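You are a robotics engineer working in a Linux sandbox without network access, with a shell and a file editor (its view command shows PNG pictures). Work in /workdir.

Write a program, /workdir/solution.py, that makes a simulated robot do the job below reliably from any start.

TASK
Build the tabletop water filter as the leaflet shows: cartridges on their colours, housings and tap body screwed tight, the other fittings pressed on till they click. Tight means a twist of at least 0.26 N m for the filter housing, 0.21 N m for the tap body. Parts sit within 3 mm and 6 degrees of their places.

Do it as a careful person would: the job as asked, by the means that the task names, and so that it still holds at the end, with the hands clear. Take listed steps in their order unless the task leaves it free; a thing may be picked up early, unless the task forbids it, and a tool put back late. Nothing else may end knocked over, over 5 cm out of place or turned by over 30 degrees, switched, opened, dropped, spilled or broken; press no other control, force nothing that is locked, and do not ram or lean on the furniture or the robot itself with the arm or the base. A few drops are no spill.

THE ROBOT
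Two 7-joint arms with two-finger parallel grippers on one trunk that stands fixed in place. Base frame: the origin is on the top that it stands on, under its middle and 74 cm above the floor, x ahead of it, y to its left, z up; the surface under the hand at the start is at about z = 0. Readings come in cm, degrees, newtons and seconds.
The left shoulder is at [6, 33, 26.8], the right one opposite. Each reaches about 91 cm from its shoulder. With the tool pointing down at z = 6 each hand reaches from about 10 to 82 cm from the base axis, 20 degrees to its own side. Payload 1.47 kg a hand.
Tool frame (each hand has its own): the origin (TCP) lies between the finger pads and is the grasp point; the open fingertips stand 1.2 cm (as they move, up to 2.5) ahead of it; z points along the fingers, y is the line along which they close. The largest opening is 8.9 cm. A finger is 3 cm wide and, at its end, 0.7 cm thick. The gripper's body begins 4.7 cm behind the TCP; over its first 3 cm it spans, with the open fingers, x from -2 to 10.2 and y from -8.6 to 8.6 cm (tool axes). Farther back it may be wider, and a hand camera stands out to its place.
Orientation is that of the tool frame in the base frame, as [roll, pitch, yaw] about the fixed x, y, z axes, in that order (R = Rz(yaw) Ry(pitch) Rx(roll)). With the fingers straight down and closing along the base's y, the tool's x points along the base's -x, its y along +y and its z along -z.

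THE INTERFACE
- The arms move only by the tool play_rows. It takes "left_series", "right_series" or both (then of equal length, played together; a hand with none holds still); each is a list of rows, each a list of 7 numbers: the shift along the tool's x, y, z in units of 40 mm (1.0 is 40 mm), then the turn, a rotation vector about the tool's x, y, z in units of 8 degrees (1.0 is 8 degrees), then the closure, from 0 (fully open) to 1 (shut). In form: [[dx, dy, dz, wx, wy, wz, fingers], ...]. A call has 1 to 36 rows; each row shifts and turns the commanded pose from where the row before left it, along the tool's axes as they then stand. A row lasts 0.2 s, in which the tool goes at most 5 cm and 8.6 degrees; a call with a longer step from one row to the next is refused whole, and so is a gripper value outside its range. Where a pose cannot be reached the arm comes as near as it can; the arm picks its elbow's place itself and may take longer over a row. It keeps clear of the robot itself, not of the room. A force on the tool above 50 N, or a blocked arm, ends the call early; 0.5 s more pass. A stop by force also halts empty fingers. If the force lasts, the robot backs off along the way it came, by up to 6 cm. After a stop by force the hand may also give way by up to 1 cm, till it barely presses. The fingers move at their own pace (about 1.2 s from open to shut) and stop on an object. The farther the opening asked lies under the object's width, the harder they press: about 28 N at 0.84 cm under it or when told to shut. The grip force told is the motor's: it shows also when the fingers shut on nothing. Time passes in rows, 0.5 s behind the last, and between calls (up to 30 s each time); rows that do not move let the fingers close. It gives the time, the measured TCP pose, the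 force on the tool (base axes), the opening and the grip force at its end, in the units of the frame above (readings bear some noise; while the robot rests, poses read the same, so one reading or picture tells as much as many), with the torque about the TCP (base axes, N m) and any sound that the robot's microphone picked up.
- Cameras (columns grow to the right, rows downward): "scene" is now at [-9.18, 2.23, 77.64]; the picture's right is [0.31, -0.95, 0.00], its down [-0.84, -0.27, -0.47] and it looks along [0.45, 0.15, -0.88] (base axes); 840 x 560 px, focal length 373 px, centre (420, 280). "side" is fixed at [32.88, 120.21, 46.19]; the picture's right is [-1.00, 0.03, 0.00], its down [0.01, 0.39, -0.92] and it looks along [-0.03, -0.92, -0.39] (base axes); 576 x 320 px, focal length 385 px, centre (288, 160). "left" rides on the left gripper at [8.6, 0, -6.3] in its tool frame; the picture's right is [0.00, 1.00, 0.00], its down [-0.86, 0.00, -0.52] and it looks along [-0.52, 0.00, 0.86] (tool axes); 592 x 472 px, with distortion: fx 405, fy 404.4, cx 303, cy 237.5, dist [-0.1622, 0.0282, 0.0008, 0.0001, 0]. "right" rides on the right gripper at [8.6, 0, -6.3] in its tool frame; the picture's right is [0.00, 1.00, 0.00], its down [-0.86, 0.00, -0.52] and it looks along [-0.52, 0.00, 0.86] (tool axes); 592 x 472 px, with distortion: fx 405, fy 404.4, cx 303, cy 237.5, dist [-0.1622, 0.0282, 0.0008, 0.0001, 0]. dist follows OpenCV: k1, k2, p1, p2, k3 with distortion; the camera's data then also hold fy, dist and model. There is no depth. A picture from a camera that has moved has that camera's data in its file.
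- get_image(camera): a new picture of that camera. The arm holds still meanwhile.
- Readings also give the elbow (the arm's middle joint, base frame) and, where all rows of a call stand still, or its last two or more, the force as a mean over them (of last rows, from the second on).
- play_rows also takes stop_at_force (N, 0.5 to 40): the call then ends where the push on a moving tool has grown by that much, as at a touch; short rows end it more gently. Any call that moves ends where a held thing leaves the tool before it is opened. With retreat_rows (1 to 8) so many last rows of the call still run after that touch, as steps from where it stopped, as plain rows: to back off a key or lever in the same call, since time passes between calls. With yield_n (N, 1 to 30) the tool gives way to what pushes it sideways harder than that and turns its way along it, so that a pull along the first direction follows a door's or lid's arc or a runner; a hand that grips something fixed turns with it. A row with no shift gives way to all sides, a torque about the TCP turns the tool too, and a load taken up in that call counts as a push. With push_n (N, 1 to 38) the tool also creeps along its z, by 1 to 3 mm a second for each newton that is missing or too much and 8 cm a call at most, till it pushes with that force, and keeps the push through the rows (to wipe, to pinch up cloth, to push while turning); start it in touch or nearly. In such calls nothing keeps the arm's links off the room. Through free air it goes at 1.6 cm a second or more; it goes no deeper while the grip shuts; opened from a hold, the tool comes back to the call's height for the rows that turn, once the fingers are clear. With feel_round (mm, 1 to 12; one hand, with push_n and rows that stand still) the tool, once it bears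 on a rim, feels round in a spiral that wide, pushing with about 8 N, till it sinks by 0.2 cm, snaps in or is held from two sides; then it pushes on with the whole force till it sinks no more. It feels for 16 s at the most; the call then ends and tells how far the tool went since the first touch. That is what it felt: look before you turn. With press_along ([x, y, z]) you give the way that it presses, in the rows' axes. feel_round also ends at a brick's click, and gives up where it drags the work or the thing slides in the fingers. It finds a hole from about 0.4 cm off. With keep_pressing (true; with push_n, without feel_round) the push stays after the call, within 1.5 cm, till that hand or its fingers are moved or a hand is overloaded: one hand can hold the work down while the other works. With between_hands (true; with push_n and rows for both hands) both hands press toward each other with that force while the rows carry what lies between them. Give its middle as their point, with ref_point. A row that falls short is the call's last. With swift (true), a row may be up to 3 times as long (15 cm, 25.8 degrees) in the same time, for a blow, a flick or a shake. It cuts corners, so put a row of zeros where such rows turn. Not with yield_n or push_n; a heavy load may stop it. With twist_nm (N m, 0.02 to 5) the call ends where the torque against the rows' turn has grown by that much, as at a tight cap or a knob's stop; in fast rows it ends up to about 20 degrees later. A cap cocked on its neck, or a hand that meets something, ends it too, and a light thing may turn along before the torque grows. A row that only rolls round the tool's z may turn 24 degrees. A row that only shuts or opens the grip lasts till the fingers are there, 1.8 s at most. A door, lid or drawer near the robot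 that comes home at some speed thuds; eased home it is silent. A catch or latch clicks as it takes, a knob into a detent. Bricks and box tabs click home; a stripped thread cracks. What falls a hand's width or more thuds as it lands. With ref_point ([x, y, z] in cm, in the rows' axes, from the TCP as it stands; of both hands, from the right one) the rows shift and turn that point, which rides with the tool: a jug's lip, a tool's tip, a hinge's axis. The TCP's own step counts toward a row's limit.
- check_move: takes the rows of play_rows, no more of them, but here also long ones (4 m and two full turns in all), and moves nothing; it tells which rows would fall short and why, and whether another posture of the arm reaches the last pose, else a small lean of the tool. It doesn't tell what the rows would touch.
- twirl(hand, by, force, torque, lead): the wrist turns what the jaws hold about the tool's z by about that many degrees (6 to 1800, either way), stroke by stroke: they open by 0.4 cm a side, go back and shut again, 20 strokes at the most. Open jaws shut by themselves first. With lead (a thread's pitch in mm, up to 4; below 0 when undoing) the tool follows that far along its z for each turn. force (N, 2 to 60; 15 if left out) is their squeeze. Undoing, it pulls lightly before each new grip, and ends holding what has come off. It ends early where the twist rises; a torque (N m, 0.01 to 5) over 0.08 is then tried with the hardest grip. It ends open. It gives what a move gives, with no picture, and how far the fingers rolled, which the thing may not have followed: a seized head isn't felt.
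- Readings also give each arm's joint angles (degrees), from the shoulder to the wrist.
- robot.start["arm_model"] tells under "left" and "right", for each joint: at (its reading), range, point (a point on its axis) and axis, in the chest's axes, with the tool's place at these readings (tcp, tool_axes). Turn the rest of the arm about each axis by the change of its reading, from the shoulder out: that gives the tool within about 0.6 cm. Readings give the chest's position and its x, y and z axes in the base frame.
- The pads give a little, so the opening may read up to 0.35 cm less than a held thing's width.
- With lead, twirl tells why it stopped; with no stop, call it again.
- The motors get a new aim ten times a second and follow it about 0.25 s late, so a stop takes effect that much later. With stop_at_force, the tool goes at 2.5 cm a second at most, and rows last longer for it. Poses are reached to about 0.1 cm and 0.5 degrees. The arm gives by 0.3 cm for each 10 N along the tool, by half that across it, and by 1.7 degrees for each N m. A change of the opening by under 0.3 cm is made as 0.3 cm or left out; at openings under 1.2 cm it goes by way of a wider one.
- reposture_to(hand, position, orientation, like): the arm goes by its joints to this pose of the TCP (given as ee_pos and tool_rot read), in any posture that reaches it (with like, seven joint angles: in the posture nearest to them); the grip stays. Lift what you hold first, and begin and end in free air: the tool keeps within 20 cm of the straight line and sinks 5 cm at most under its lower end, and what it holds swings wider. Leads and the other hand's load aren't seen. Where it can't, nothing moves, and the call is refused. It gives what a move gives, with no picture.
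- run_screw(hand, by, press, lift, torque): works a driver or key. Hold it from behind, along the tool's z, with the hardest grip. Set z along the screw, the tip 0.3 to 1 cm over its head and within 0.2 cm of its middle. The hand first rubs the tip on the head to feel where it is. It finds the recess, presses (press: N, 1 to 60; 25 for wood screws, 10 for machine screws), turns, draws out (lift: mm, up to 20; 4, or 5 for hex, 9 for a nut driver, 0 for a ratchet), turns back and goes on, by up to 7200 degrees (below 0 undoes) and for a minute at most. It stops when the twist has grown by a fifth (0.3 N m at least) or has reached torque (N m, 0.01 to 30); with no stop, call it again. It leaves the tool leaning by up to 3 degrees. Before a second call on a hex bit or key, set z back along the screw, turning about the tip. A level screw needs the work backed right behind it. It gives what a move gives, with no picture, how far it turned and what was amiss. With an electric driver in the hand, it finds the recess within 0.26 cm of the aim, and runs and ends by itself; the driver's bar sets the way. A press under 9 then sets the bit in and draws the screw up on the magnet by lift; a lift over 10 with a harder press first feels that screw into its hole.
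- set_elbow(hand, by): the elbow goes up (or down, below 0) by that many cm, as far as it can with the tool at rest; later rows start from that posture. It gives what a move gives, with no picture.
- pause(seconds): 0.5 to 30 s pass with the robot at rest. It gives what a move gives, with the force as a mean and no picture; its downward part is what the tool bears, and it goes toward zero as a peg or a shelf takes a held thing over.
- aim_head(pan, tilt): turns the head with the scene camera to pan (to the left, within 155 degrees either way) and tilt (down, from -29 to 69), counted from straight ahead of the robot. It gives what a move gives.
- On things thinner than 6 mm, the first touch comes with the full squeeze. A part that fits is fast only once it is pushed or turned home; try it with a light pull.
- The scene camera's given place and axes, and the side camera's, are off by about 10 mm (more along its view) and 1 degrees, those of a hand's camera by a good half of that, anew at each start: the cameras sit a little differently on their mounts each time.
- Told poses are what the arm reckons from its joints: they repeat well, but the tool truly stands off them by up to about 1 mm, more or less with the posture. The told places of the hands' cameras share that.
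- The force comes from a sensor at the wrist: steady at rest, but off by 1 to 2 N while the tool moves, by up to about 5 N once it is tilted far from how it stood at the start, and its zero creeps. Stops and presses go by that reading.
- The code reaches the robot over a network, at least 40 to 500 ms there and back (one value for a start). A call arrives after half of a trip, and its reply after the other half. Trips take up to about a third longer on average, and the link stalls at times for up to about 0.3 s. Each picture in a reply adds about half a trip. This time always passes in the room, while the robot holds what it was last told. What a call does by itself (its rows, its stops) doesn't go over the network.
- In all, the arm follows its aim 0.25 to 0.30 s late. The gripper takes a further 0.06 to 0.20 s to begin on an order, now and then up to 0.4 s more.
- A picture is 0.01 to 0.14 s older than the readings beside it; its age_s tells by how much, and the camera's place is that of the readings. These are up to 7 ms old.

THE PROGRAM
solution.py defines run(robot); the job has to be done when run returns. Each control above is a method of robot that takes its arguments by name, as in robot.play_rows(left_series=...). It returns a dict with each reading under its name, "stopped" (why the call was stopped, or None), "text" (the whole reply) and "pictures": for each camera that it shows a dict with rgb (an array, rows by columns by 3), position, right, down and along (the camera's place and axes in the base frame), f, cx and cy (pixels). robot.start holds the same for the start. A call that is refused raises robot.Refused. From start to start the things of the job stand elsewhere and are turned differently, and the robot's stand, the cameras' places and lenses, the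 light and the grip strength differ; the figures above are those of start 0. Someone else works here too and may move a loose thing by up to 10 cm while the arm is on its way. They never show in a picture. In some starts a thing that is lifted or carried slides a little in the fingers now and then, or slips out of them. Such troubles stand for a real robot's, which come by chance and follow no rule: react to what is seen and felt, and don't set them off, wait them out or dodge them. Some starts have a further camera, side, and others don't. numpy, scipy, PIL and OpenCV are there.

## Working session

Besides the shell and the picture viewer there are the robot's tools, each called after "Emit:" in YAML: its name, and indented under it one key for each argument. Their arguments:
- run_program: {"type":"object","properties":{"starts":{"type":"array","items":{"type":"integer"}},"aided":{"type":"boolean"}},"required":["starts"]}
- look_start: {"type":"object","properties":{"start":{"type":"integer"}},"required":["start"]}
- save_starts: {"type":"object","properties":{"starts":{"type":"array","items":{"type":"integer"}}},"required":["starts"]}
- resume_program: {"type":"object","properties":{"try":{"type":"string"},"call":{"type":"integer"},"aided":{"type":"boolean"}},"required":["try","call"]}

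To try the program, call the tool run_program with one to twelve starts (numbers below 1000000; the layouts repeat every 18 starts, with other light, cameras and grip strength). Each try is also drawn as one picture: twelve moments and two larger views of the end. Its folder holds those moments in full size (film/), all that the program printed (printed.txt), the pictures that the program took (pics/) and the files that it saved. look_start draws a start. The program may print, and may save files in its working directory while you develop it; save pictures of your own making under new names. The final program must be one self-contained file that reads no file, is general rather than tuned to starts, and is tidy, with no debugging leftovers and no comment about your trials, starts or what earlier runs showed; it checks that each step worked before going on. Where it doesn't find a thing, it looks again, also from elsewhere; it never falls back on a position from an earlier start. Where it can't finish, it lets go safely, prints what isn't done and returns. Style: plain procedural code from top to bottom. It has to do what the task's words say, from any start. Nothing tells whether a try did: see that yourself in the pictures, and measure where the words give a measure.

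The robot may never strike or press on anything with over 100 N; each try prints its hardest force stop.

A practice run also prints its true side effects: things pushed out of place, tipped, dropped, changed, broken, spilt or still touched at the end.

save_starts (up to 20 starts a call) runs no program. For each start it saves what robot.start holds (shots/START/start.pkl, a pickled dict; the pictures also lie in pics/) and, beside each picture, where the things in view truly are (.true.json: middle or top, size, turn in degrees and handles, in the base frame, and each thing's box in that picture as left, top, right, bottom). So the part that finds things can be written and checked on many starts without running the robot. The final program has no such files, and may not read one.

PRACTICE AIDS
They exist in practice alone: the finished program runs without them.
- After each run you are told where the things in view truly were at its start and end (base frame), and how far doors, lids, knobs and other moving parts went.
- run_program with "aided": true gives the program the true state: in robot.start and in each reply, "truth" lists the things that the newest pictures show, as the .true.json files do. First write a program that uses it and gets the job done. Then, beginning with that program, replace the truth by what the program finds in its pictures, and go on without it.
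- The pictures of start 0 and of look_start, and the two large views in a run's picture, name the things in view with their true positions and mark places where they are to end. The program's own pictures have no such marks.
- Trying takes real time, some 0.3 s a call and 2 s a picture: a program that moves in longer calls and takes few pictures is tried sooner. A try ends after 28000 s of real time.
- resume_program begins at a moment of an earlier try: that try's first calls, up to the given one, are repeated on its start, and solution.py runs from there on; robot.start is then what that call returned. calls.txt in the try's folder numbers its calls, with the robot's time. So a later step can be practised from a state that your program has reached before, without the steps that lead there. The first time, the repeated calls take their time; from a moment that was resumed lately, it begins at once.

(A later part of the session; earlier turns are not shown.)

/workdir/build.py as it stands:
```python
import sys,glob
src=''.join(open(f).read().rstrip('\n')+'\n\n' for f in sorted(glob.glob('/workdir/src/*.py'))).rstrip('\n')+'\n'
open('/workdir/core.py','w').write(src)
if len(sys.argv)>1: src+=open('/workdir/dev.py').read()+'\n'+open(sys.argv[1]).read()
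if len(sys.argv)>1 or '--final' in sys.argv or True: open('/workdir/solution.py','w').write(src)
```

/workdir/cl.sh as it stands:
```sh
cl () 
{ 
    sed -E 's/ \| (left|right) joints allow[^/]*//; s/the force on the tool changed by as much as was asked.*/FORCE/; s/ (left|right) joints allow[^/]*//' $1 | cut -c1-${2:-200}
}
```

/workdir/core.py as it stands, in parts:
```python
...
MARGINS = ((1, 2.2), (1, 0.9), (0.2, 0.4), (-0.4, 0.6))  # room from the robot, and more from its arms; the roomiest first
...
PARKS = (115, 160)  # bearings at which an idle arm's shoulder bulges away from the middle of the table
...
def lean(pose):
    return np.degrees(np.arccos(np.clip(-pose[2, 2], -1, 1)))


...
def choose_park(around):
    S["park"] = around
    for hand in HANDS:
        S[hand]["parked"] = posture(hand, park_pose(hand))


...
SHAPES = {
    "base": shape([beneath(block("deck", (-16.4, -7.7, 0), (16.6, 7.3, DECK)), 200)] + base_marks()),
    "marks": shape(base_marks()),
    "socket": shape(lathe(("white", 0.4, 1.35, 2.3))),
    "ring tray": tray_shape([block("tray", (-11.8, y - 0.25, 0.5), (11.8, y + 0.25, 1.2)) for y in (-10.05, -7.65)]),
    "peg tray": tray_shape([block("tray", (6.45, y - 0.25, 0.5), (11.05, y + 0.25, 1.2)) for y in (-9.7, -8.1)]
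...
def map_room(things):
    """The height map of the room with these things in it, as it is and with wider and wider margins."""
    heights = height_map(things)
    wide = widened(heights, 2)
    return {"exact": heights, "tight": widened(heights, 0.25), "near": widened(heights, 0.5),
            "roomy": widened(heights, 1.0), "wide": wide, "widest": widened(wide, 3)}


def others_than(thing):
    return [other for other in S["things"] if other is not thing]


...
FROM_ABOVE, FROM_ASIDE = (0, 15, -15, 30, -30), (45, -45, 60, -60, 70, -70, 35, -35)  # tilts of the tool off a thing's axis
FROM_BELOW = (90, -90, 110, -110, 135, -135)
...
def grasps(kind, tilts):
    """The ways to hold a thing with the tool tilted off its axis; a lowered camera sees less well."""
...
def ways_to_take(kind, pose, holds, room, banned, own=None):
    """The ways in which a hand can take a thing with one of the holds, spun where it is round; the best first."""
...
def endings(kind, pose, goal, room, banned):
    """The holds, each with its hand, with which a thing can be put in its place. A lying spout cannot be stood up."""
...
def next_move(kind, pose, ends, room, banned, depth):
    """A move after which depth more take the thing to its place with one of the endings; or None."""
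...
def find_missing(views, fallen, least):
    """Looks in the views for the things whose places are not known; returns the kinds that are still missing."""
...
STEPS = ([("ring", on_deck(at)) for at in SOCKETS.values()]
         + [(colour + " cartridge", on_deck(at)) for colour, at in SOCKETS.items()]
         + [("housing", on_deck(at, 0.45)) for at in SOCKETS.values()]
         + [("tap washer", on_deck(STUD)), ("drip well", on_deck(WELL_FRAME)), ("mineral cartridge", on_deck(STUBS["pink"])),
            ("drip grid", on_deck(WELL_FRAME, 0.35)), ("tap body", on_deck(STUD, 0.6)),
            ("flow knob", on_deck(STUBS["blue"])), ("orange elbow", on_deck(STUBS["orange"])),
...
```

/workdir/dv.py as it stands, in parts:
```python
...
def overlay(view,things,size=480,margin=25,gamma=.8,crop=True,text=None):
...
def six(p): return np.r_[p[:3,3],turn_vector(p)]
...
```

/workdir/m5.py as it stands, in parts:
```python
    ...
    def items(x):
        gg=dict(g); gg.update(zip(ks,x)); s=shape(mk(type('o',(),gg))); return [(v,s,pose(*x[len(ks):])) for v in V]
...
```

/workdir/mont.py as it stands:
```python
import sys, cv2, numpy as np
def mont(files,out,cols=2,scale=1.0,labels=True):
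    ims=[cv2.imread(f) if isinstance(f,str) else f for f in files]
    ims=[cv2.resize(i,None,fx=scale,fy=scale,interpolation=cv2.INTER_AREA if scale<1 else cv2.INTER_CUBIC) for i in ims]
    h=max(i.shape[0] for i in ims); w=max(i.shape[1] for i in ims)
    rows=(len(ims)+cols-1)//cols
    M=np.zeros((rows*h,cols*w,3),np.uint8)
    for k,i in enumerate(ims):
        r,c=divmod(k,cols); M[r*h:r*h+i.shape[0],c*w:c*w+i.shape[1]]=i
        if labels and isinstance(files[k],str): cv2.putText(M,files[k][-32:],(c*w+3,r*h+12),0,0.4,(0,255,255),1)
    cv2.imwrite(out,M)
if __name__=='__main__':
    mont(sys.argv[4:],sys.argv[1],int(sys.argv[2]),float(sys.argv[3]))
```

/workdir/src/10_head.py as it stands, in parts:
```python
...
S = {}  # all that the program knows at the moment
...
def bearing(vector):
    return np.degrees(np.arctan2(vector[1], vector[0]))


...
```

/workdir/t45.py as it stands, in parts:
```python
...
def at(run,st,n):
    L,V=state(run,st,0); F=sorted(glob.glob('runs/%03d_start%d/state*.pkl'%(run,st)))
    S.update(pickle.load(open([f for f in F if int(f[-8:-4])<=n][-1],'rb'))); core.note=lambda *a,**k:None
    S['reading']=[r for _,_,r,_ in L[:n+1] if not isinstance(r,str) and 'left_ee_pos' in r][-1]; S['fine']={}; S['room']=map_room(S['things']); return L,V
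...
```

```bash
cd /workdir; cat src/80_handle.py; cat t22.py
```

```text
# ---------------------------------------------------------------- taking a thing

GIVE = np.array([[0.025, 0, 0.016], [0, 0.011, 0], [0.016, 0, 0.05]])  # of the tool in cm per N: outward, across, up


def set_grip(hand, width):
    S[hand]["grip"] = width
    command("play_rows", **{hand + "_series": rows_through(np.eye(4), [np.eye(4)], width)})


def rise(hand, height):
    play(hand, line(tool(hand), raised(tool(hand), height)))


def lower(hand, aim, newtons, slow=1.0, slant=UP):
    """Goes over the aim and down to it, slowly on the last stretch, till a touch; returns how far it stays above it."""
    height = max(tool(hand)[2, 3] - aim[2, 3], 0)
    over, near = raised(aim, height, slant), raised(aim, min(slow, height), slant)
    play(hand, line(tool(hand), over) + line(over, near, 0.5) + line(near, aim, 0.2), stop_at_force=newtons)
    return tool(hand)[2, 3] - aim[2, 3]


def give(hand, force):
    """The shift that takes this force off a tool that bears on something."""
    outward = turn(UP, bearing(tool(hand)[:3, 3] - S[hand]["points"][1]))[:3, :3]
    return outward @ GIVE @ outward.T @ force


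def holds_it(way):
    return max(way["width"] - (0.75 if way["width"] < 1 else 0.45), 0.1) < opening(way["hand"]) < way["width"] + 0.35


def take(thing, way):
    """Looks at a thing from just above it, and grips it."""
    hand, kind, grasp, others = way["hand"], thing["kind"], way["grasp"], others_than(thing)
    make_room(hand)
    S["busy"], S[hand]["grip"] = hand, way["width"] + 2 * way["gap"]
    hover, views = hover_pose(kind, thing["pose"], way), []
    travel(hand, hover)
    if kind == "spout" and upright(thing["pose"]):  # from the grip its arch is seen edge-on
        views = look_aside(hand, hover[:3, 3])
        travel(hand, hover)
    if abs(opening(hand) - S[hand]["grip"]) > 0.35:
        set_grip(hand, S[hand]["grip"])
    views.append(look(hand))
    level, tipped = (best_variant(kind, thing["pose"], views, others, (20, 10, 5, 3), 0.3, slack) for slack in (0.3, 4))
    quality, pose = tipped if tipped[0] > 1.15 * level[0] else level
    pose = settle(kind, at_rest(kind, pose), views, others, (3, 2), 0.03, 0.3)[0]
    note("see", kind, quality, inverse(thing["pose"]) @ pose, len(views), view=views[0], pose=pose)
    if quality < FAIR - 0.05 * S["searches"]:
        raise Lost("the %s is not where it was" % kind)
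    change, thing["pose"] = inverse(thing["pose"]) @ pose, pose
    S["room"] = map_room(others)
    blocked = all(crowding(raised(pose @ grasp, ease), way["width"], way["gap"] - ease, S["room"], own_map(kind, pose)) is None
                  for ease in (0, 0.15))
    if blocked or np.linalg.norm(change[:3, 3]) > 2 or np.linalg.norm(turn_vector(change)) > 15:
        raise Moved("the %s lies differently" % kind)
    beyond = 0.25 if kind == "ring" else 0
    tare(hand)
    short = lower(hand, raised(pose @ grasp, -beyond), 6, 0.6, way["slant"]) - beyond
    note("down", kind, short, inverse(pose @ grasp) @ tool(hand), S["reading"]["stopped"])
    if short > (0.15 if kind in DROPPED else 0.4):
        raise Trouble("the fingers met something beside the %s" % kind)
    if felt(hand)[2] > 2:
        play(hand, [shift(*give(hand, felt(hand)[:3] - UP)) @ tool(hand)])
        note("eased", felt(hand), inverse(pose @ grasp) @ tool(hand))
    held = inverse(grasp) @ inverse(pose) @ raised(pose, -short, way["slant"])
    set_grip(hand, 0)
    note("grip", kind, opening(hand), S["reading"][hand + "_gripper_force"])
    if not holds_it(way):
        raise Trouble("the fingers did not get the %s" % kind)
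    hold(hand, kind, held)


def hold(hand, kind, held):
    """Keeps the pose of a thing in the tool's frame."""
    S[hand]["held"], S[hand]["load"] = held, carry(held, SHAPES[kind]["points"][::3])


def find_in_hand(view, kind, way):
    """Finds how the thing sits in the fingers; returns whether it has slid."""
    hand, form, sights = way["hand"], SHAPES[kind], [(view, open_part(view))]
    pads, pose = tool(hand) @ shift(0, 0, fingertip(way["width"]) - 1), tool(hand) @ S[hand]["held"]
    firm, loose = [0.12, 0.05, 0.05, 0.4, 0.6, 2], [0.3, 0.05, 0.3, 0.7, 4, 3]
    if kind == "ring":
        firm, loose = [0.25, 0.25, 0.08, 3, 3, 3], [0.3, 0.25, 0.3, 4, 4, 3]
    best, quality, _ = refine(sights, form, pose, pads, firm, (12, 7, 4, 2, 2))
    downs = [-UP, pads[:3, 2]][:1 + (lean(pads) > 20)]
    slid = [refine(sights, form, shift(*down * far) @ pads @ turn((0, 1, 0), angle) @ inverse(pads) @ pose, pads, loose, (12, 5))
            for down in downs for far in (0, 0.5, 1, 1.5) for angle in (0, -8, 8, -16, 16)]
    other, other_quality, _ = refine(sights, form, max(slid, key=lambda fit: fit[1])[0], pads, loose, (4, 2, 2))
    note("held", kind, quality, inverse(pads) @ best @ inverse(pose) @ pads, "|", other_quality, inverse(pads) @ other @ inverse(pose) @ pads, view=view, pose=other if other_quality > 1.15 * quality + 0.02 else best)
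    if other_quality > 1.15 * quality + 0.02:
        best = other
    hold(hand, kind, inverse(tool(hand)) @ best)
    change = inverse(pose) @ best
    return np.linalg.norm(change[:3, 3]) > 0.5 or np.linalg.norm(turn_vector(change)) > 5


def find_base(view, way):
    """Fits the base anew, and moves the way's goal and all that is mounted with it; returns whether it has shifted."""
    base, form, axes = S["base"]["pose"], SHAPES["base"], shift(*way["goal"][:3, 3])
    sights = [(view, open_part(view, hiders(view, "base", base, S["things"])))]
    pose, quality, _ = refine(sights, form, base, axes, [0.3, 0.3, 0.1, 0.05, 0.05, 1], (10, 5, 3, 2))
    shown = pick(sights[0][1], project(view, before(view, base), outline(view, form, before(view, base))[0])).sum()
    for doubt, offsets in ((0.4, [(0, 0)]), (0.25, product((-8, -4, 0, 4, 8), repeat=2))):
        if quality < doubt and shown > 40:
            wide = max((refine(sights, form, shift(x, y, 0) @ base, axes, [2, 2, 0.1, 0.05, 0.05, 6], (50, 30, 16, 8, 4, 2))
                        for x, y in offsets), key=lambda fit: fit[1])
            pose, quality = wide[:2] if wide[1] > max(1.3 * quality, 0.38) else (pose, quality)
    change, goal = pose @ inverse(base), way["goal"]
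    note("base", "base", quality, shown, inverse(goal) @ change @ goal, view=view if quality < 0.45 else None, pose=pose)
    way["goal"], S["base"]["pose"] = change @ goal, pose
    for thing in S["things"]:
        if thing.get("mounted"):
            thing["pose"] = change @ thing["pose"]
    return np.linalg.norm((way["goal"] - goal)[:3, 3]) > 0.6


# ---------------------------------------------------------------- putting it down

PRESSED = ("mineral cartridge", "flow knob", "gauge", "orange elbow", "red elbow", "spout")
FLIMSY = ("ring", "tap washer", "drip well", "drip grid")  # a push would tip these in the fingers
TRIALS = ((0, 0), (-0.17, 0), (0.17, 0), (-0.08, 0.15), (0.08, -0.15), (0.08, 0.15), (-0.08, -0.15), (-0.34, 0), (0.34, 0))


def aim_of(kind, way):
    """The tool's pose for letting the thing go."""
    way["grasp"] = inverse(S[way["hand"]]["held"])
    return release_pose(kind, way["goal"], way) @ way["grasp"]


def bring(thing, way, height):
    """Carries the thing to that height over its goal, and there sees where exactly both are."""
    hand, kind = way["hand"], thing["kind"]
    for _ in range(3):
        travel(hand, raised(aim_of(kind, way), height))
        if not sight(thing, way):
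            return
        if crowding(raised(aim_of(kind, way), 0.5), way["width"], 0.2, S["room"], EMPTY["near"]) is None:
            raise Trouble("the %s has slid in the fingers" % kind)


def sight(thing, way):
    """Takes a picture of the held thing over its goal; returns whether either has shifted."""
    hand = way["hand"]
    if opening(hand) < way["width"] / 8:
        raise Lost("the %s has slipped out" % thing["kind"])
    view = look(hand)
    slid = find_in_hand(view, thing["kind"], way)
    thing["pose"] = tool(hand) @ S[hand]["held"]
    if way["final"] and find_base(view, way):
        S["room"] = map_room(others_than(thing))
        return True
    return slid


def let_go(thing, way):
    hand = way["hand"]
    thing["pose"] = at_rest(thing["kind"], tool(hand) @ S[hand]["held"])
    S[hand]["load"] = None
    if not S[hand]["grip"]:
        set_grip(hand, max(opening(hand), way["width"]) + 0.6)
    rise(hand, 7)


def comes_free(thing, way):
    """Lifts the held thing with a light pull; returns whether it came. One that sits fast is left where it is."""
    hand = way["hand"]
    if not play(hand, line(tool(hand), raised(tool(hand), 1.2), 0.15), stop_at_force=10):
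        return True
    let_go(thing, way)
    if thing["kind"] not in PRESSED:
        raise Halt("the %s is stuck" % thing["kind"])
    thing["mounted"] = True
    return False


def set_down(thing, way, leeway=0.5):
    """Leaves the thing at a free spot. If it touches early, the spot is not free or it has slid down in the fingers."""
    hand, kind = way["hand"], thing["kind"]
    bring(thing, way, 2.5)
    short = lower(hand, raised(aim_of(kind, way), -0.7), 4, 1.3) - 0.7
    note("set", kind, short)
    if short > leeway:
        raise Trouble("the spot for the %s is not free" % kind)
    hold(hand, kind, inverse(tool(hand)) @ raised(tool(hand), -short) @ S[hand]["held"])
    let_go(thing, way)


def clicked():
    return "snap" in S["heard"] or "click" in S["heard"]


def push(hand, forces, floor=-np.inf):
    """Pushes straight down with one force after the other, till a click or the floor is reached; then lets up."""
    start, sent = tool(hand), np.zeros(3)
    for newtons in forces:
        lacking = felt(hand)[:3] - newtons * UP
        if clicked() or tool(hand)[2, 3] < floor:
            break
        if lacking[2] < -1.5:
            step = give(hand, lacking)
            play(hand, [shift(*step) @ tool(hand)] * 2)
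            sent += step
            note("push", newtons, felt(hand)[:3], (tool(hand) - start)[:3, 3], S["heard"])
    play(hand, [shift(*((tool(hand) - start)[:3, 3] - sent)) @ tool(hand)])


def gives_way(hand):
    """Pushes harder and harder; returns whether the held fitting clicks, or at least sinks."""
    height = tool(hand)[2, 3]
    push(hand, (11, 17, 17, 22, 22, 26, 26, 30), height - 2)
    return clicked() or tool(hand)[2, 3] < height - 0.3


def insert(thing, way):
    """Brings the thing onto its seat, and pushes a fitting on; where it catches, tries round about."""
    hand, kind = way["hand"], thing["kind"]
    entry, beyond = ENTRY[kind], 0 if kind in DROPPED else 0.7 if kind in PRESSED else 0.3
    limit = entry + 0.35 if kind in SCREWED else np.clip(entry - 0.5, 0.3, 0.75)
    bring(thing, way, hover_height(kind, way))
    tare(hand)
    if kind == "housing" and (lower(hand, raised(aim_of(kind, way), entry + 2), 5, 0) > 0.5 or sight(thing, way)):
        raise Trouble("the housing does not go over its cartridge")
    aim = aim_of(kind, way)
    for offset in TRIALS:
        offset = turn(UP, bearing(aim[:3, 0]))[:3, :3] @ (*offset, -beyond)
        short = lower(hand, shift(*offset) @ aim, 3.5, entry + beyond + 0.3) - beyond
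        note("touch", kind, short, turn(UP, -bearing(aim[:3, 0]))[:2, :2] @ (tool(hand)[:2, 3] - aim[:2, 3]), felt(hand), S["heard"])
        if short > entry + 0.6:
            break
        for forces in ((6,), (11,) * 4) if kind not in FLIMSY else ((2.5,),):
            if short > limit and not clicked():
                push(hand, forces, aim[2, 3] + limit - 0.1)
                short = lower(hand, raised(tool(hand), aim[2, 3] - beyond - tool(hand)[2, 3]), 3.5, 3) - beyond
                note("felt", kind, short, turn(UP, -bearing(aim[:3, 0]))[:2, :2] @ (tool(hand)[:2, 3] - aim[:2, 3]), S["heard"])
        if kind not in PRESSED and short < limit:
            return
        if kind in PRESSED and (clicked() or short < 0.95 and gives_way(hand) or short < 0.3 and kind != "spout"):
            return
        rise(hand, entry + 0.4 - short)
    raise Trouble("the %s does not go onto its seat" % kind)


def free_turn(hand, pose, width, sense):
    """How far the upright tool can turn from the pose, to the left (1) or to the right (-1), up to 280 degrees."""
    angles, others = joints(hand), rest_of_robot(hand)
    angles[6] += roll_sense(hand) * turn_vector(inverse(tool(hand)) @ pose)[2]
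    for angle in range(10, 281, 10):
        angles[6] -= roll_sense(hand) * sense * 10
        if (abs(angles[6]) > ROLL_LIMIT - 8 or not is_clear(hand, angles, hand_points(width), others, S["room"])
                or crowding(pose @ turn(UP, -sense * angle), width, 0.45, S["room"], EMPTY["near"]) is None):
            return angle - 10
    return 280


def roll_rows(degrees, pace, width):
    """Rows that roll the tool about its own axis."""
    count = int(abs(degrees) / pace) + 1
    return rows_through(np.eye(4), [turn(UP, degrees * (k + 1) / count) for k in range(count)], width)


def tighten(hand, twist):
    """Turns on in small steps; returns whether the thing then bears the twist with some to spare."""
    start = tool(hand)
    while felt(hand)[5] < 1.4 * twist and turn_vector(inverse(start) @ tool(hand))[2] < 15:
        step = np.clip(5 * (1.7 * twist - felt(hand)[5]), 0.8, 2)
        check_free(hand, play(hand, [tool(hand) @ turn(UP, step)] * 2))
        note("twist", felt(hand)[5], bearing(tool(hand)[:3, 0]), S["heard"])
    return felt(hand)[5] > 1.1 * twist


def stroke(hand, kind, width, height, axis, pace):
    """Turns the held thing as far as there is room, pressing lightly; returns the angle, and whether the twist rose."""
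    start, guard = tool(hand), {"push_n": 5, "twist_nm": 1.3 * SCREWED[kind]}
    span = max(free_turn(hand, pointing_down((*start[:2, 3], height), bearing(start[:3, 0])), width, -1), 20)
    if axis is None:
        stopped = command("play_rows", **{hand + "_series": roll_rows(span, pace, 0)}, **guard)["stopped"]
    else:
        stopped = play(hand, [about(axis, -angle) @ start for angle in np.linspace(0, span, int(span / 8.4) + 2)[1:]], **guard)
    return (bearing(start[:3, 0]) - bearing(tool(hand)[:3, 0]) + 20) % 360 - 20, stopped or felt(hand)[5] > SCREWED[kind]


def grip_anew(hand, width, height, axis):
    """Opens, rolls back and grips again: upright on the axis if that is given, or else giving way to a side force."""
    aside = give(hand, felt(hand)[:3] * (0.5, 0.5, 0))
    set_grip(hand, width + 0.9)
    pose = shift(*aside[:2], height - tool(hand)[2, 3]) @ tool(hand)
    pose = pose if axis is None else pointing_down((*axis[:2], height), bearing(pose[:3, 0]))
    rows = rows_through(tool(hand), line(tool(hand), pose), width + 0.9)
    rows += roll_rows(-free_turn(hand, pose, width, 1), 23.9, width + 0.9) + roll_rows(0, 1, width + 0.9)
    S[hand]["grip"] = 0
    command("play_rows", **{hand + "_series": rows + roll_rows(0, 1, 0)})


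def screw(thing, way):
    """Screws the thing on, stroke by stroke, watching that it sinks; once it is tight, opens and rolls back."""
    hand, kind, width = way["hand"], thing["kind"], way["width"]
    axis, height = (tool(hand) @ S[hand]["held"])[:3, 3], way["goal"][2, 3] + way["tips"] + fingertip(width) + 0.1
    turned, sunk, first_roll = 0, 0, joints(hand)[6]
    while turned < min(400 + 4000 * sunk, 2200):
        start = tool(hand)
        angle, stiff = stroke(hand, kind, width, height, axis, 23.9 if turned < 470 else 8.4)
        turned, sunk = turned + max(angle, 20), sunk + start[2, 3] - tool(hand)[2, 3]
        note("stroke", kind, angle, turned, sunk, (tool(hand) - start)[:3, 3], felt(hand), bool(stiff))
        if stiff and tighten(hand, SCREWED[kind]):
            if sunk < 0.3:
                raise Trouble("the %s has jammed on its thread" % kind)
            set_grip(hand, width + 0.9)
            rows = roll_rows((first_roll - joints(hand)[6]) * roll_sense(hand), 23.9, width + 0.9)
            return check_free(hand, command("play_rows", **{hand + "_series": rows})["stopped"])
        grip_anew(hand, width, height, axis)
        axis = None
    raise Trouble("the %s does not come tight" % kind)


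def touch(thing, way, point):
    """Sets the shut fingertips of the better placed hand on a point of a thing in its place; returns that hand."""
    kind, S["deadline"] = thing["kind"], np.inf
    best = next(ways_to_take(kind, shift(*point), touches(kind), S["room"], [], EMPTY["near"]), None)
    if best is None:
        raise Trouble("no fingertip gets at the %s" % kind)
    hand = way["hand"] = S["busy"] = best["hand"]
    aim, S[hand]["grip"] = shift(*point) @ best["grasp"], 0
    make_room(hand)
    travel(hand, raised(aim, 2.5, best["slant"]))
    set_grip(hand, 0)
    tare(hand)
    short = lower(hand, raised(aim, -0.4), 4, 1.8, best["slant"]) - 0.4
    note("bear", kind, hand, short, lean(aim))
    return hand


def press_home(thing, way):
    """Presses on the top of a fitting with the fingertips, harder than a grip can."""
    top = way["goal"][:3, 3] + SHAPES[thing["kind"]]["points"][:, 2].max() * UP
    hand = touch(thing, way, top)
    push(hand, (12, 22, 30, 36), top[2] - 1.5)
    rise(hand, 7)


def wipe_down(thing, way):
    """Wipes outward the side on which a ring has caught on its socket, so that it drops."""
    high_side = heading(bearing(-thing["pose"][:3, 2]))
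    hand = touch(thing, way, way["goal"][:3, 3] + 2.5 * high_side + 1.5 * UP)
    play(hand, [raised(tool(hand), -0.4)] * 2)
    note("wipe", felt(hand))
    play(hand, [shift(*(0.45 * high_side)) @ tool(hand)] * 3)
    rise(hand, 7)


def seen_on_seat(views, kind, goal, others):
    """The pose in which pictures show a thing that was left on its seat: home, too high, or caught on one side."""
    form, height = SHAPES.get("seated " + kind, SHAPES[kind]), ENTRY[kind] or 1.25
    socket = [(SHAPES["socket"], goal)] if kind == "ring" else []
    sights = [(view, open_part(view, hiders(view, kind, goal, others) + socket)) for view in views]
    guesses = [goal, raised(goal, 0.6)] + [
        goal @ shift(*(0.15 * heading(side) + height / 2 * UP)) @ turn(heading(side - 90), 10.5 * height)
        for side in range(0, 360, 45) if kind in FLIMSY]
    fits = [refine(sights, form, guess, guess, [0.15, 0.15, 0.3, 2, 2, 8], (10, 6, 4, 2, 2)) for guess in guesses]
    return max(fits, key=lambda fit: fit[1] * (1.1 if fit is fits[0] else 1))[:2]


def in_place(thing, way):
    """Whether pictures show the thing in its place; keeps where it is seen."""
    kind, views = thing["kind"], [look(way["hand"])]
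    thing["pose"] = way["goal"]
    find_base(views[0], way)
    if kind in FLIMSY:  # from one side alone, a tilt may pass for a shift
        S["room"] = map_room(S["things"])
        views += look_aside(way["hand"], way["goal"][:3, 3])
    thing["pose"], quality = seen_on_seat(views, kind, way["goal"], others_than(thing))
    off = inverse(way["goal"]) @ thing["pose"]
    note("after", kind, quality, off, "true", true_rel(_TN.get(kind, kind), way["goal"]), view=views[-1], pose=thing["pose"])
    return (quality > 0.2 and np.linalg.norm(off[:2, 3]) < 0.35 and off[2, 3] < max(0.35, 0.7 * ENTRY[kind])
            and np.linalg.norm(turn_vector(off)[:2]) < 4.5)


def fit(thing, way):
    """Puts the held thing in its place, and makes sure that it is there."""
    hand, kind, S["heard"] = way["hand"], thing["kind"], ""
    insert(thing, way)
    if kind in PRESSED and not clicked():
        gives_way(hand)
    if kind in SCREWED:
        screw(thing, way)
    let_go(thing, way)
    if kind in PRESSED and kind != "spout" and not clicked():
        press_home(thing, way)
    seated = in_place(thing, way)
    for _ in range(4):
        if kind == "ring" and not seated:
            wipe_down(thing, way)
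            seated = in_place(thing, way)
    if not (clicked() if kind in PRESSED else seated or kind in SCREWED):
        raise Trouble("the %s does not sit right" % kind)
    thing.update(pose=way["goal"], mounted=True)
# whole job on the kinematic stand-in
from t10 import *
import fake
class F(fake.Fake):
    def play_rows(s,**kw):
        r=super().play_rows(**kw); r['stopped']=None; r['heard']=''; r['text']=''
        for h in HANDS:
            if h+'_series' in kw:
                if kw[h+'_series'][-1][6]>.999: r[h+'_opening']=W[0]
                if 'stop_at_force' in kw: s.t+=.3
                if 'twist_nm' in kw:
                    s.tw+=sum(x[5] for x in kw[h+'_series'])*8
                    if s.tw>1050: s.tw=0; r['stopped']='twist'
                elif len(kw[h+'_series'])==2 and -kw[h+'_series'][0][2]*4<-.4 and 'stop_at_force' not in kw and W[1]: r['heard']='snap'
        return r
    def reposture_to(s,hand,position,orientation,like):
        s.r=dict(s.r); s.calls+=1; s.t+=1+np.abs(np.array(like)-s.r[hand+'_joint angles']).max()/50; s.sw+=1
        s.r[hand+'_ee_pos']=position; s.r[hand+'_tool_rot']=orientation; s.r[hand+'_joint angles']=like; s.r['stopped']=None; s.r['t']=s.t; return s.r
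W=[0,0]
import faulthandler; faulthandler.dump_traceback_later(500,exit=True)
t0=core.take
def take2(thing,way): W[:]=way['width'],thing['kind'] in PRESSED; return t0(thing,way)
core.tighten=lambda *a:True; core.screw=lambda *a:None; core.take=take2; core.look=lambda h:None; core.best_variant=lambda k,p,*a:(.8,p); core.settle=lambda k,p,*a:(p,.8,0); core.find_in_hand=lambda *a:False; core.find_base=lambda *a:None; core.tare=lambda h:None; core.felt=lambda h:np.zeros(6); core.in_place=lambda *a:True; core.said=lambda:''
core.note=lambda *a,**k: a[0] in('TROUBLE','LOST','MOVED','bear') and print('  ',*a)
for st in map(int,sys.argv[1:]):
    world(st); L=lg.load(8 if st>11 else 6,st); R=F(core,L[0][2]); R.tw=R.sw=0; R.r['stopped']=None; S.update(robot=R,reading=R.r,fine={},bumps=0,heard=''); S['room']=map_room(S['things'])
    for h in HANDS: park(h)
    o=''
    for kind,loc in STEPS:
        t=R.t; mount(kind,loc); o+=' %s%.0f'%(kind[:3],R.t-t)
    print(st,o,'total %.0f calls %d swings %d'%(R.t,R.calls,R.sw))
```

```bash
cd /workdir; cp -r src src_c12; python3 build.py; sed -i 's/core.in_place=lambda \*a:True;/core.in_place=lambda *a:True; core.gives_way=lambda h:S.update(heard="snap") or True;/' t22.py; (time python3 t22.py 13) 2>&1 | tail -8; cat t45.py t10.py; nproc
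```

```text
13  rin22 rin19 rin20 yel20 bla20 gre17 hou58 hou33 hou54 tap17 dri22 min39 dri18 tap16 flo35 ora86 red81 gau34 spo26 total 646 calls 285 swings 78

real	0m35.917s
user	0m34.340s
sys	0m1.705s
from dv import *
import glob
def at(run,st,n):
    L,V=state(run,st,0); F=sorted(glob.glob('runs/%03d_start%d/state*.pkl'%(run,st)))
    S.update(pickle.load(open([f for f in F if int(f[-8:-4])<=n][-1],'rb'))); core.note=lambda *a,**k:None
    S['reading']=[r for _,_,r,_ in L[:n+1] if not isinstance(r,str) and 'left_ee_pos' in r][-1]; S['fine']={}; S['room']=map_room(S['things']); return L,V
if __name__=='__main__':
    L,V=at(14,31,181); print(L[182][2]['text'][-600:]); print(joints('left'),joints('right'),S['park'],S['margin'])
    for n in (181,182):
        S['reading']=[r for _,_,r,_ in L[:n+1] if 'left_ee_pos' in r][-1]; S['margin']=0
        pose,balls=arm_balls('right',joints('right')); others=rest_of_robot('right'); P=tool_points('right'); skin=carry(pose,P)
        d=np.linalg.norm(skin[:,None]-others[:,:3],axis=2)-others[:,3]; i,j=np.unravel_index(d.argmin(),d.shape); print(n,pose[:3,3].round(1),'skin %.1f %s o%d'%(d.min(),P[i].round(1),j-len(MAST)),others[j].round(1))
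        d=np.linalg.norm(balls[9:,None,:3]-others[:,:3],axis=2)-balls[9:,3:]-others[:,3]; i,j=np.unravel_index(d.argmin(),d.shape); print('  ball %.1f b%d o%d'%(d.min(),i+9,j-len(MAST)),others[j].round(1),balls[i+9].round(1))
    choose_park(115)
    for m in MARGINS:
        w=free_way('right',park_pose('right'),(m,)); print(m,w and ([p[:3,3].round(1) for p in w[0]],len(w[1])))
from dv import *
import sys
core.note=lambda *a,**k:None
def world(st):
    S.clear(); S.update(pickle.load(open('/workdir/w/w%d.pkl'%st,'rb')))
    if st==0 and not any(t['kind']=='black cartridge' for t in S['things']): S['things'].append({'kind':'black cartridge','pose':placed(35.4,73.8,0)})
    choose_park(115); S['deadline']=1e9; S['busy']=None; [S[h].setdefault('zero',np.zeros(6)) for h in HANDS]
    return None,None,S['base']['pose']
def job(b,line):
    t0=time.process_time()
    for kind,loc in STEPS:
        c=[t for t in S['things'] if t['kind']==kind and not t.get('done')]; t=c[0]; line+=' |'+kind[:3]; t1=time.process_time()
        for k in range(4):
            w=plan(t,b@loc,[])
            if not w: line+=" FAIL"; break
            T1,T2=t['pose']@w['grasp'],w['goal']@w['grasp']
            line+=' '+w['hand'][0]+('%.0f/%.0f'%(lean(T1),lean(T2)) if lean(T1)>2 or lean(T2)>2 else '')+('@%.0f'%bearing((inverse(b)@T2)[:3,0]) if w['final'] and kind.split()[-1] in('body','knob') else '')+('!' if w['gap']<.4 else '')
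            t['pose']=w['goal']; S['busy']=w['hand']
            if w['final']: break
        else: line+=' LOOP'
        t['done']=True; t['pose']=b@loc
        if time.process_time()-t1>5: line+='[%.0fs]'%(time.process_time()-t1)
    print(line,'%.0fs'%(time.process_time()-t0),flush=True)
if __name__=='__main__':
  for st in map(int,sys.argv[1:]):
    L,V,b=world(st); job(b,'%d'%st)
def why(hand,pose,width,room):
    angles=posture(hand,pose)
    if angles is None: return 'noIK %s'%polar(hand,pose).round()
    g,balls=self_gap(hand,angles,hand_points(width)[::3],parked_robot(hand))
    return '%s m%.0f gap%.1f head%.1f'%(angles.round(),joint_margin(hand,angles),g,headroom(room['widest'],balls[12:,:3]-balls[12:,3:]*UP))
2
```

```bash
cd /workdir; . ./cl.sh; cl runs/016_start67/notes.txt 170 | grep -E '^[0-9]' | tail -32
```

```text
518 1215 push 17 [0.10 0.50 12.0] [-0.01 -0.05 -0.02] 
519 1216 push 17 [-0.50 -1.30 15.3] [-0.01 -0.04 -0.03] 
520 1217 push 22 [-0.70 -0.50 19.2] [-0.01 -0.05 -0.04] 
521 1219 push 22 [-1.10 -1.50 20.8] [-0.01 -0.04 -0.05] 
522 1220 push 26 [-0.70 -0.20 23.2] [-0.02 -0.05 -0.14] snap
526 1224 base base 0.83 65 [0.03 0.02 -0.01 0 0 0]
526 1224 after gauge 0.65 [0.02 -0.02 -0.55 2.48 -3.12 -0.14] true [-0.03 -0.07 -0.10 0 -10.0]
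526 1224 PLAN spout right True 0 0.16 1.20 0.80 [43.3 -20.5 0.50]
530 1232 see spout 0.50 [0.29 -0.13 0 -0.08 -0.01 0.33]
531 1237 down spout 0.02 [-0.11 -0.01 -0.02 0.02 0.01 -0.24] None
532 1239 grip spout 1.24 27.6
536 1246 held spout 0.60 [0.05 -0.05 0 0.15 0.21 -1.08] | 0.72 [0.09 -0.04 0.57 0.11 -0.09 -2.53]
536 1246 base base 0.86 72 [0 -0.03 -0.01 0 0 -0.03]
538 1248 held spout 0.68 [-0.02 0 0.01 0.02 0.05 -0.44] | 0.71 [-0.14 0.01 0.61 0.36 -0.99 -1.18]
538 1248 base base 0.85 73 [0.02 -0.02 -0.01 0 0 -0.03]
539 1251 touch spout 0.74 [0.03 0.06] [0.10 -0.50 0.80 0.06 0.02 -0.01] 
540 1253 push 11 [-0.70 -1.10 6.80] [-0.01 -0.03 0] 
541 1254 push 17 [0.50 -0.70 13.6] [-0.01 -0.09 0.02] 
542 1255 push 17 [0 -1.00 16.2] [-0.01 -0.10 0.02] 
543 1256 push 22 [-0.50 -1.10 20.2] [0 -0.11 0.01] 
544 1258 push 22 [-0.30 -0.70 20.8] [-0.02 -0.13 0.02] 
545 1259 push 26 [0.10 -0.30 24.2] [-0.06 -0.16 0.03] 
546 1260 push 26 [-0.20 -0.60 25.3] [-0.06 -0.17 0.03] 
550 1264 base base 0.86 73 [-0.04 0.01 0 0 0 0]
550 1264 after spout 0.28 [-0.09 0 -0.13 1.14 -1.05 5.23] true None
550 1264 TROUBLE the spout does not sit right
551 1266 PLAN spout left True 1.48 0.16 1.20 0.80 [34.2 17.7 9.21]
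558 1280 see spout 0.25 [0.12 -0.11 -0.04 -0.95 1.16 0.71]
558 1280 LOST the spout is not where it was
562 1288 finds spout [[0 [43.1 -23.7 5.98] 1.00] [0.56 [48.1 1.24 1.07] -0.06]]
583 1357 finds spout [[0.14 [43.2 -24.2 5.98] 1.00] [0.58 [48.1 1.35 1.34] -0.13]]
583 1357 ERROR spout Trouble('no hand finds a way to move the spout')  
```

```bash
cd /workdir; cat > t66.py <<'E'
from t45 import *
L,V=at(16,67,562)
print([(t['kind'][:6],t['pose'][:3,3].round(0)) for t in S['things'] if t['kind'] in('base','spout','peg tray')], bearing(S['base']['pose'][:3,0]))
import pickle
# refit the spout
views=[v for v in V if v is not None][-2:] if isinstance(V,list) else None
print(type(V), len(V))
E
python3 t66.py; cat dv.py; ls runs/016_start67/pics | tail -5
```

```text
[('base', array([32., 24.,  0.])), ('peg tr', array([ 35., -16.,   0.])), ('spout', array([ 43., -20.,   0.]))] -30.871560791056115
<class 'list'> 103
# dev helpers on top of core
from core import *
import core,lg,pickle,time
from mont import mont
np.set_printoptions(precision=2,suppress=True,linewidth=170)
def setup(L):
    S.clear(); S.update(reading=L[0][2],views=[],fine={}); learn_arms(L[0][2]); V=[]
    for h,p,r,t in lg.pics(L):
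        if h in HANDS: S['reading']=r; v=make_view(h,p); v['truth']=t; V.append(v)
    S['views']=V; return V
def overlay(view,things,size=480,margin=25,gamma=.8,crop=True,text=None):
    Q=[project(view,before(view,p),outline(view,f,before(view,p),500)[0]) for f,p in things]; Q=np.vstack(Q+[np.zeros((0,2))])
    if crop and len(Q): lo=np.maximum(Q.min(0)-margin,0).astype(int); hi=np.minimum(Q.max(0)+margin,(WIDTH,HEIGHT)).astype(int)
    else: lo,hi=np.array([0,0]),np.array([WIDTH,HEIGHT])
    zoom=size/max(hi-lo)
    im=cv2.resize((255*(view['image'][lo[1]:hi[1],lo[0]:hi[0],::-1]/255.)**gamma).astype(np.uint8),None,fx=zoom,fy=zoom,interpolation=cv2.INTER_CUBIC)
    for q in Q: cv2.circle(im,tuple(np.round(((q-lo+.5)*zoom-.5)*8).astype(int)),5,(0,255,0),-1,cv2.LINE_AA,3)
    im=cv2.rotate(im,cv2.ROTATE_180)
    if text: cv2.putText(im,text,(3,14),0,.5,(0,255,255),1,cv2.LINE_AA)
    return im
def tbase(L):
    t=[t for t in L[0][2]['truth'] if t['name']=='filter base'][0]; return placed(*t['centre'][:2],0,t['yaw'])
def six(p): return np.r_[p[:3,3],turn_vector(p)]
def setup6(st):
    L=lg.load(6,st); V=setup(L); b,c=pickle.load(open('/workdir/c6.pkl','rb'))[st]
    for h in HANDS: S[h].update(c[h])
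    S['things']=[{'kind':'base','pose':b}]; return L,V,b
def mapimg(H,scale=12):
    im=cv2.applyColorMap(np.clip(np.sqrt(np.maximum(H,0)/scale)*255,0,255).astype(np.uint8),cv2.COLORMAP_TURBO)
    return np.ascontiguousarray(im[160:560,200:860][::-1,::-1])
import glob
def state(run,st,k=0):
    """restores S from the k-th saved state; returns the log and all views"""
    L=lg.load(run,st); V=setup(L); S.update(pickle.load(open(sorted(glob.glob('/workdir/runs/%03d_start%d/state*.pkl'%(run,st)))[k],'rb')))
    n=[i for i,r in enumerate(L) if r[0]=='get_image' and r[1]['camera'] in HANDS]
    for v,i in zip(V,n): v['n']=i
    return L,V
638_right.png
640_right.json
640_right.png
642_right.json
642_right.png
```

```bash
cd /workdir; cat > t66.py <<'E'
from t45 import *
L,V=at(16,67,562)
vs=[v for v in V if 558<v['n']<=563]; print([v['n'] for v in vs])
S['things']=[t for t in S['things'] if t['kind']!='spout']; S['searches']=1
print(find_missing(vs,True,.47))
t=[t for t in S['things'] if t['kind']=='spout'][0]; print(six(t['pose']),t['pose'][:3,:3])
pickle.dump({k:v for k,v in S.items() if k not in('robot','views','room')},open('w/spout67.pkl','wb'))
goal=S['base']['pose']@STEPS[-1][1]; room=map_room(others_than(t))
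for margin,around in product(MARGINS[:1],PARKS):
    choose_park(around); S['margin']=margin; S['deadline']=1e9
    ends=endings('spout',t['pose'],goal,room,[]); print(margin,around,[(e['hand'],round(lean(e['goal']@e['grasp'])),round(bearing(e['grasp'][:3,0])),e['tips']) for e in ends])
    for d in range(3):
        t0=time.time(); w=ends and next_move('spout',t['pose'],ends,room,[],d); print(d,bool(w),time.time()-t0)
    print('takes',[(w['hand'],round(lean(t['pose']@w['grasp']))) for w in islice(ways_to_take('spout',t['pose'],grasps('spout',FROM_ASIDE+FROM_BELOW),room,[]),20)])
cv2.imwrite('v/a.jpg',overlay(vs[-1],[(SHAPES['spout'],t['pose'])],700,crop=False))
E
python3 t66.py
```

```text
[560, 562]
[]
[ 50.88  -4.46   1.16   5.6  128.57 121.6 ] [[-1.    0.01  0.08]
 [ 0.08  0.06  1.  ]
 [ 0.01  1.   -0.06]]
(1, 2.2) 115 [('left', 45, 90, 4.0), ('right', 45, 90, 4.0), ('left', 45, -90, 4.0), ('left', 45, 90, 4.0), ('right', 45, 90, 4.0), ('left', 45, -90, 4.0), ('left', 45, 90, 5.0), ('right', 45, 90, 5.0), ('left', 45, -90, 5.0), ('left', 45, 90, 5.0), ('right', 45, 90, 5.0), ('left', 45, -90, 5.0), ('left', 45, 90, 4.0), ('left', 45, -90, 4.0), ('left', 45, 90, 4.0), ('left', 45, -90, 4.0), ('left', 45, 90, 5.0), ('left', 45, -90, 5.0), ('left', 45, 90, 5.0), ('left', 45, -90, 5.0), ('left', 60, 90, 4.0), ('right', 60, 90, 4.0), ('left', 60, 90, 4.0), ('right', 60, 90, 4.0), ('left', 60, 90, 5.0), ('right', 60, 90, 5.0), ('left', 60, -90, 5.0), ('left', 60, 90, 5.0), ('right', 60, 90, 5.0), ('left', 60, -90, 5.0), ('left', 60, -90, 4.0), ('left', 60, -90, 4.0), ('left', 60, -90, 5.0), ('left', 60, 90, 5.0), ('left', 60, -90, 5.0), ('left', 70, 90, 4.0), ('right', 70, 90, 4.0), ('left', 70, 90, 4.0), ('right', 70, 90, 4.0), ('left', 70, 90, 5.0), ('right', 70, 90, 5.0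), ('left', 70, 90, 5.0), ('right', 70, 90, 5.0), ('left', 70, -90, 4.0), ('left', 70, -90, 4.0), ('left', 70, -90, 5.0), ('left', 70, -90, 5.0), ('left', 35, 90, 4.0), ('right', 35, 90, 4.0), ('left', 35, -90, 4.0), ('left', 35, 90, 4.0), ('right', 35, 90, 4.0), ('left', 35, -90, 4.0), ('left', 35, 90, 5.0), ('right', 35, 90, 5.0), ('left', 35, -90, 5.0), ('left', 35, 90, 5.0), ('right', 35, 90, 5.0), ('left', 35, -90, 5.0), ('left', 35, 90, 4.0), ('left', 35, -90, 4.0), ('left', 35, 90, 4.0), ('left', 35, -90, 4.0), ('left', 35, 90, 5.0), ('left', 35, -90, 5.0), ('left', 35, 90, 5.0), ('left', 35, -90, 5.0)]
0 False 0.007731199264526367
1 False 0.017285823822021484
2 False 0.017498016357421875
takes []
(1, 2.2) 160 [('left', 45, 90, 4.0), ('right', 45, 90, 4.0), ('left', 45, -90, 4.0), ('left', 45, 90, 4.0), ('right', 45, 90, 4.0), ('left', 45, -90, 4.0), ('left', 45, 90, 5.0), ('right', 45, 90, 5.0), ('left', 45, -90, 5.0), ('left', 45, 90, 5.0), ('right', 45, 90, 5.0), ('left', 45, -90, 5.0), ('left', 45, 90, 4.0), ('left', 45, -90, 4.0), ('left', 45, 90, 4.0), ('left', 45, -90, 4.0), ('left', 45, 90, 5.0), ('left', 45, -90, 5.0), ('left', 45, 90, 5.0), ('left', 45, -90, 5.0), ('left', 60, 90, 4.0), ('right', 60, 90, 4.0), ('left', 60, 90, 4.0), ('right', 60, 90, 4.0), ('left', 60, 90, 5.0), ('right', 60, 90, 5.0), ('left', 60, -90, 5.0), ('left', 60, 90, 5.0), ('right', 60, 90, 5.0), ('left', 60, -90, 5.0), ('left', 60, -90, 4.0), ('left', 60, -90, 4.0), ('left', 60, -90, 5.0), ('left', 60, 90, 5.0), ('left', 60, -90, 5.0), ('left', 70, 90, 4.0), ('right', 70, 90, 4.0), ('left', 70, 90, 4.0), ('right', 70, 90, 4.0), ('left', 70, 90, 5.0), ('right', 70, 90, 5.0), ('left', 70, 90, 5.0), ('right', 70, 90, 5.0), ('left', 70, -90, 4.0), ('left', 70, -90, 4.0), ('left', 70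, -90, 5.0), ('left', 70, -90, 5.0), ('left', 35, 90, 4.0), ('right', 35, 90, 4.0), ('left', 35, -90, 4.0), ('left', 35, 90, 4.0), ('right', 35, 90, 4.0), ('left', 35, -90, 4.0), ('left', 35, 90, 5.0), ('right', 35, 90, 5.0), ('left', 35, -90, 5.0), ('left', 35, 90, 5.0), ('right', 35, 90, 5.0), ('left', 35, -90, 5.0), ('left', 35, 90, 4.0), ('left', 35, -90, 4.0), ('left', 35, 90, 4.0), ('left', 35, -90, 4.0), ('left', 35, 90, 5.0), ('left', 35, -90, 5.0), ('left', 35, 90, 5.0), ('left', 35, -90, 5.0)]
0 False 0.006189107894897461
1 False 0.015207290649414062
2 False 0.015307426452636719
takes []
```

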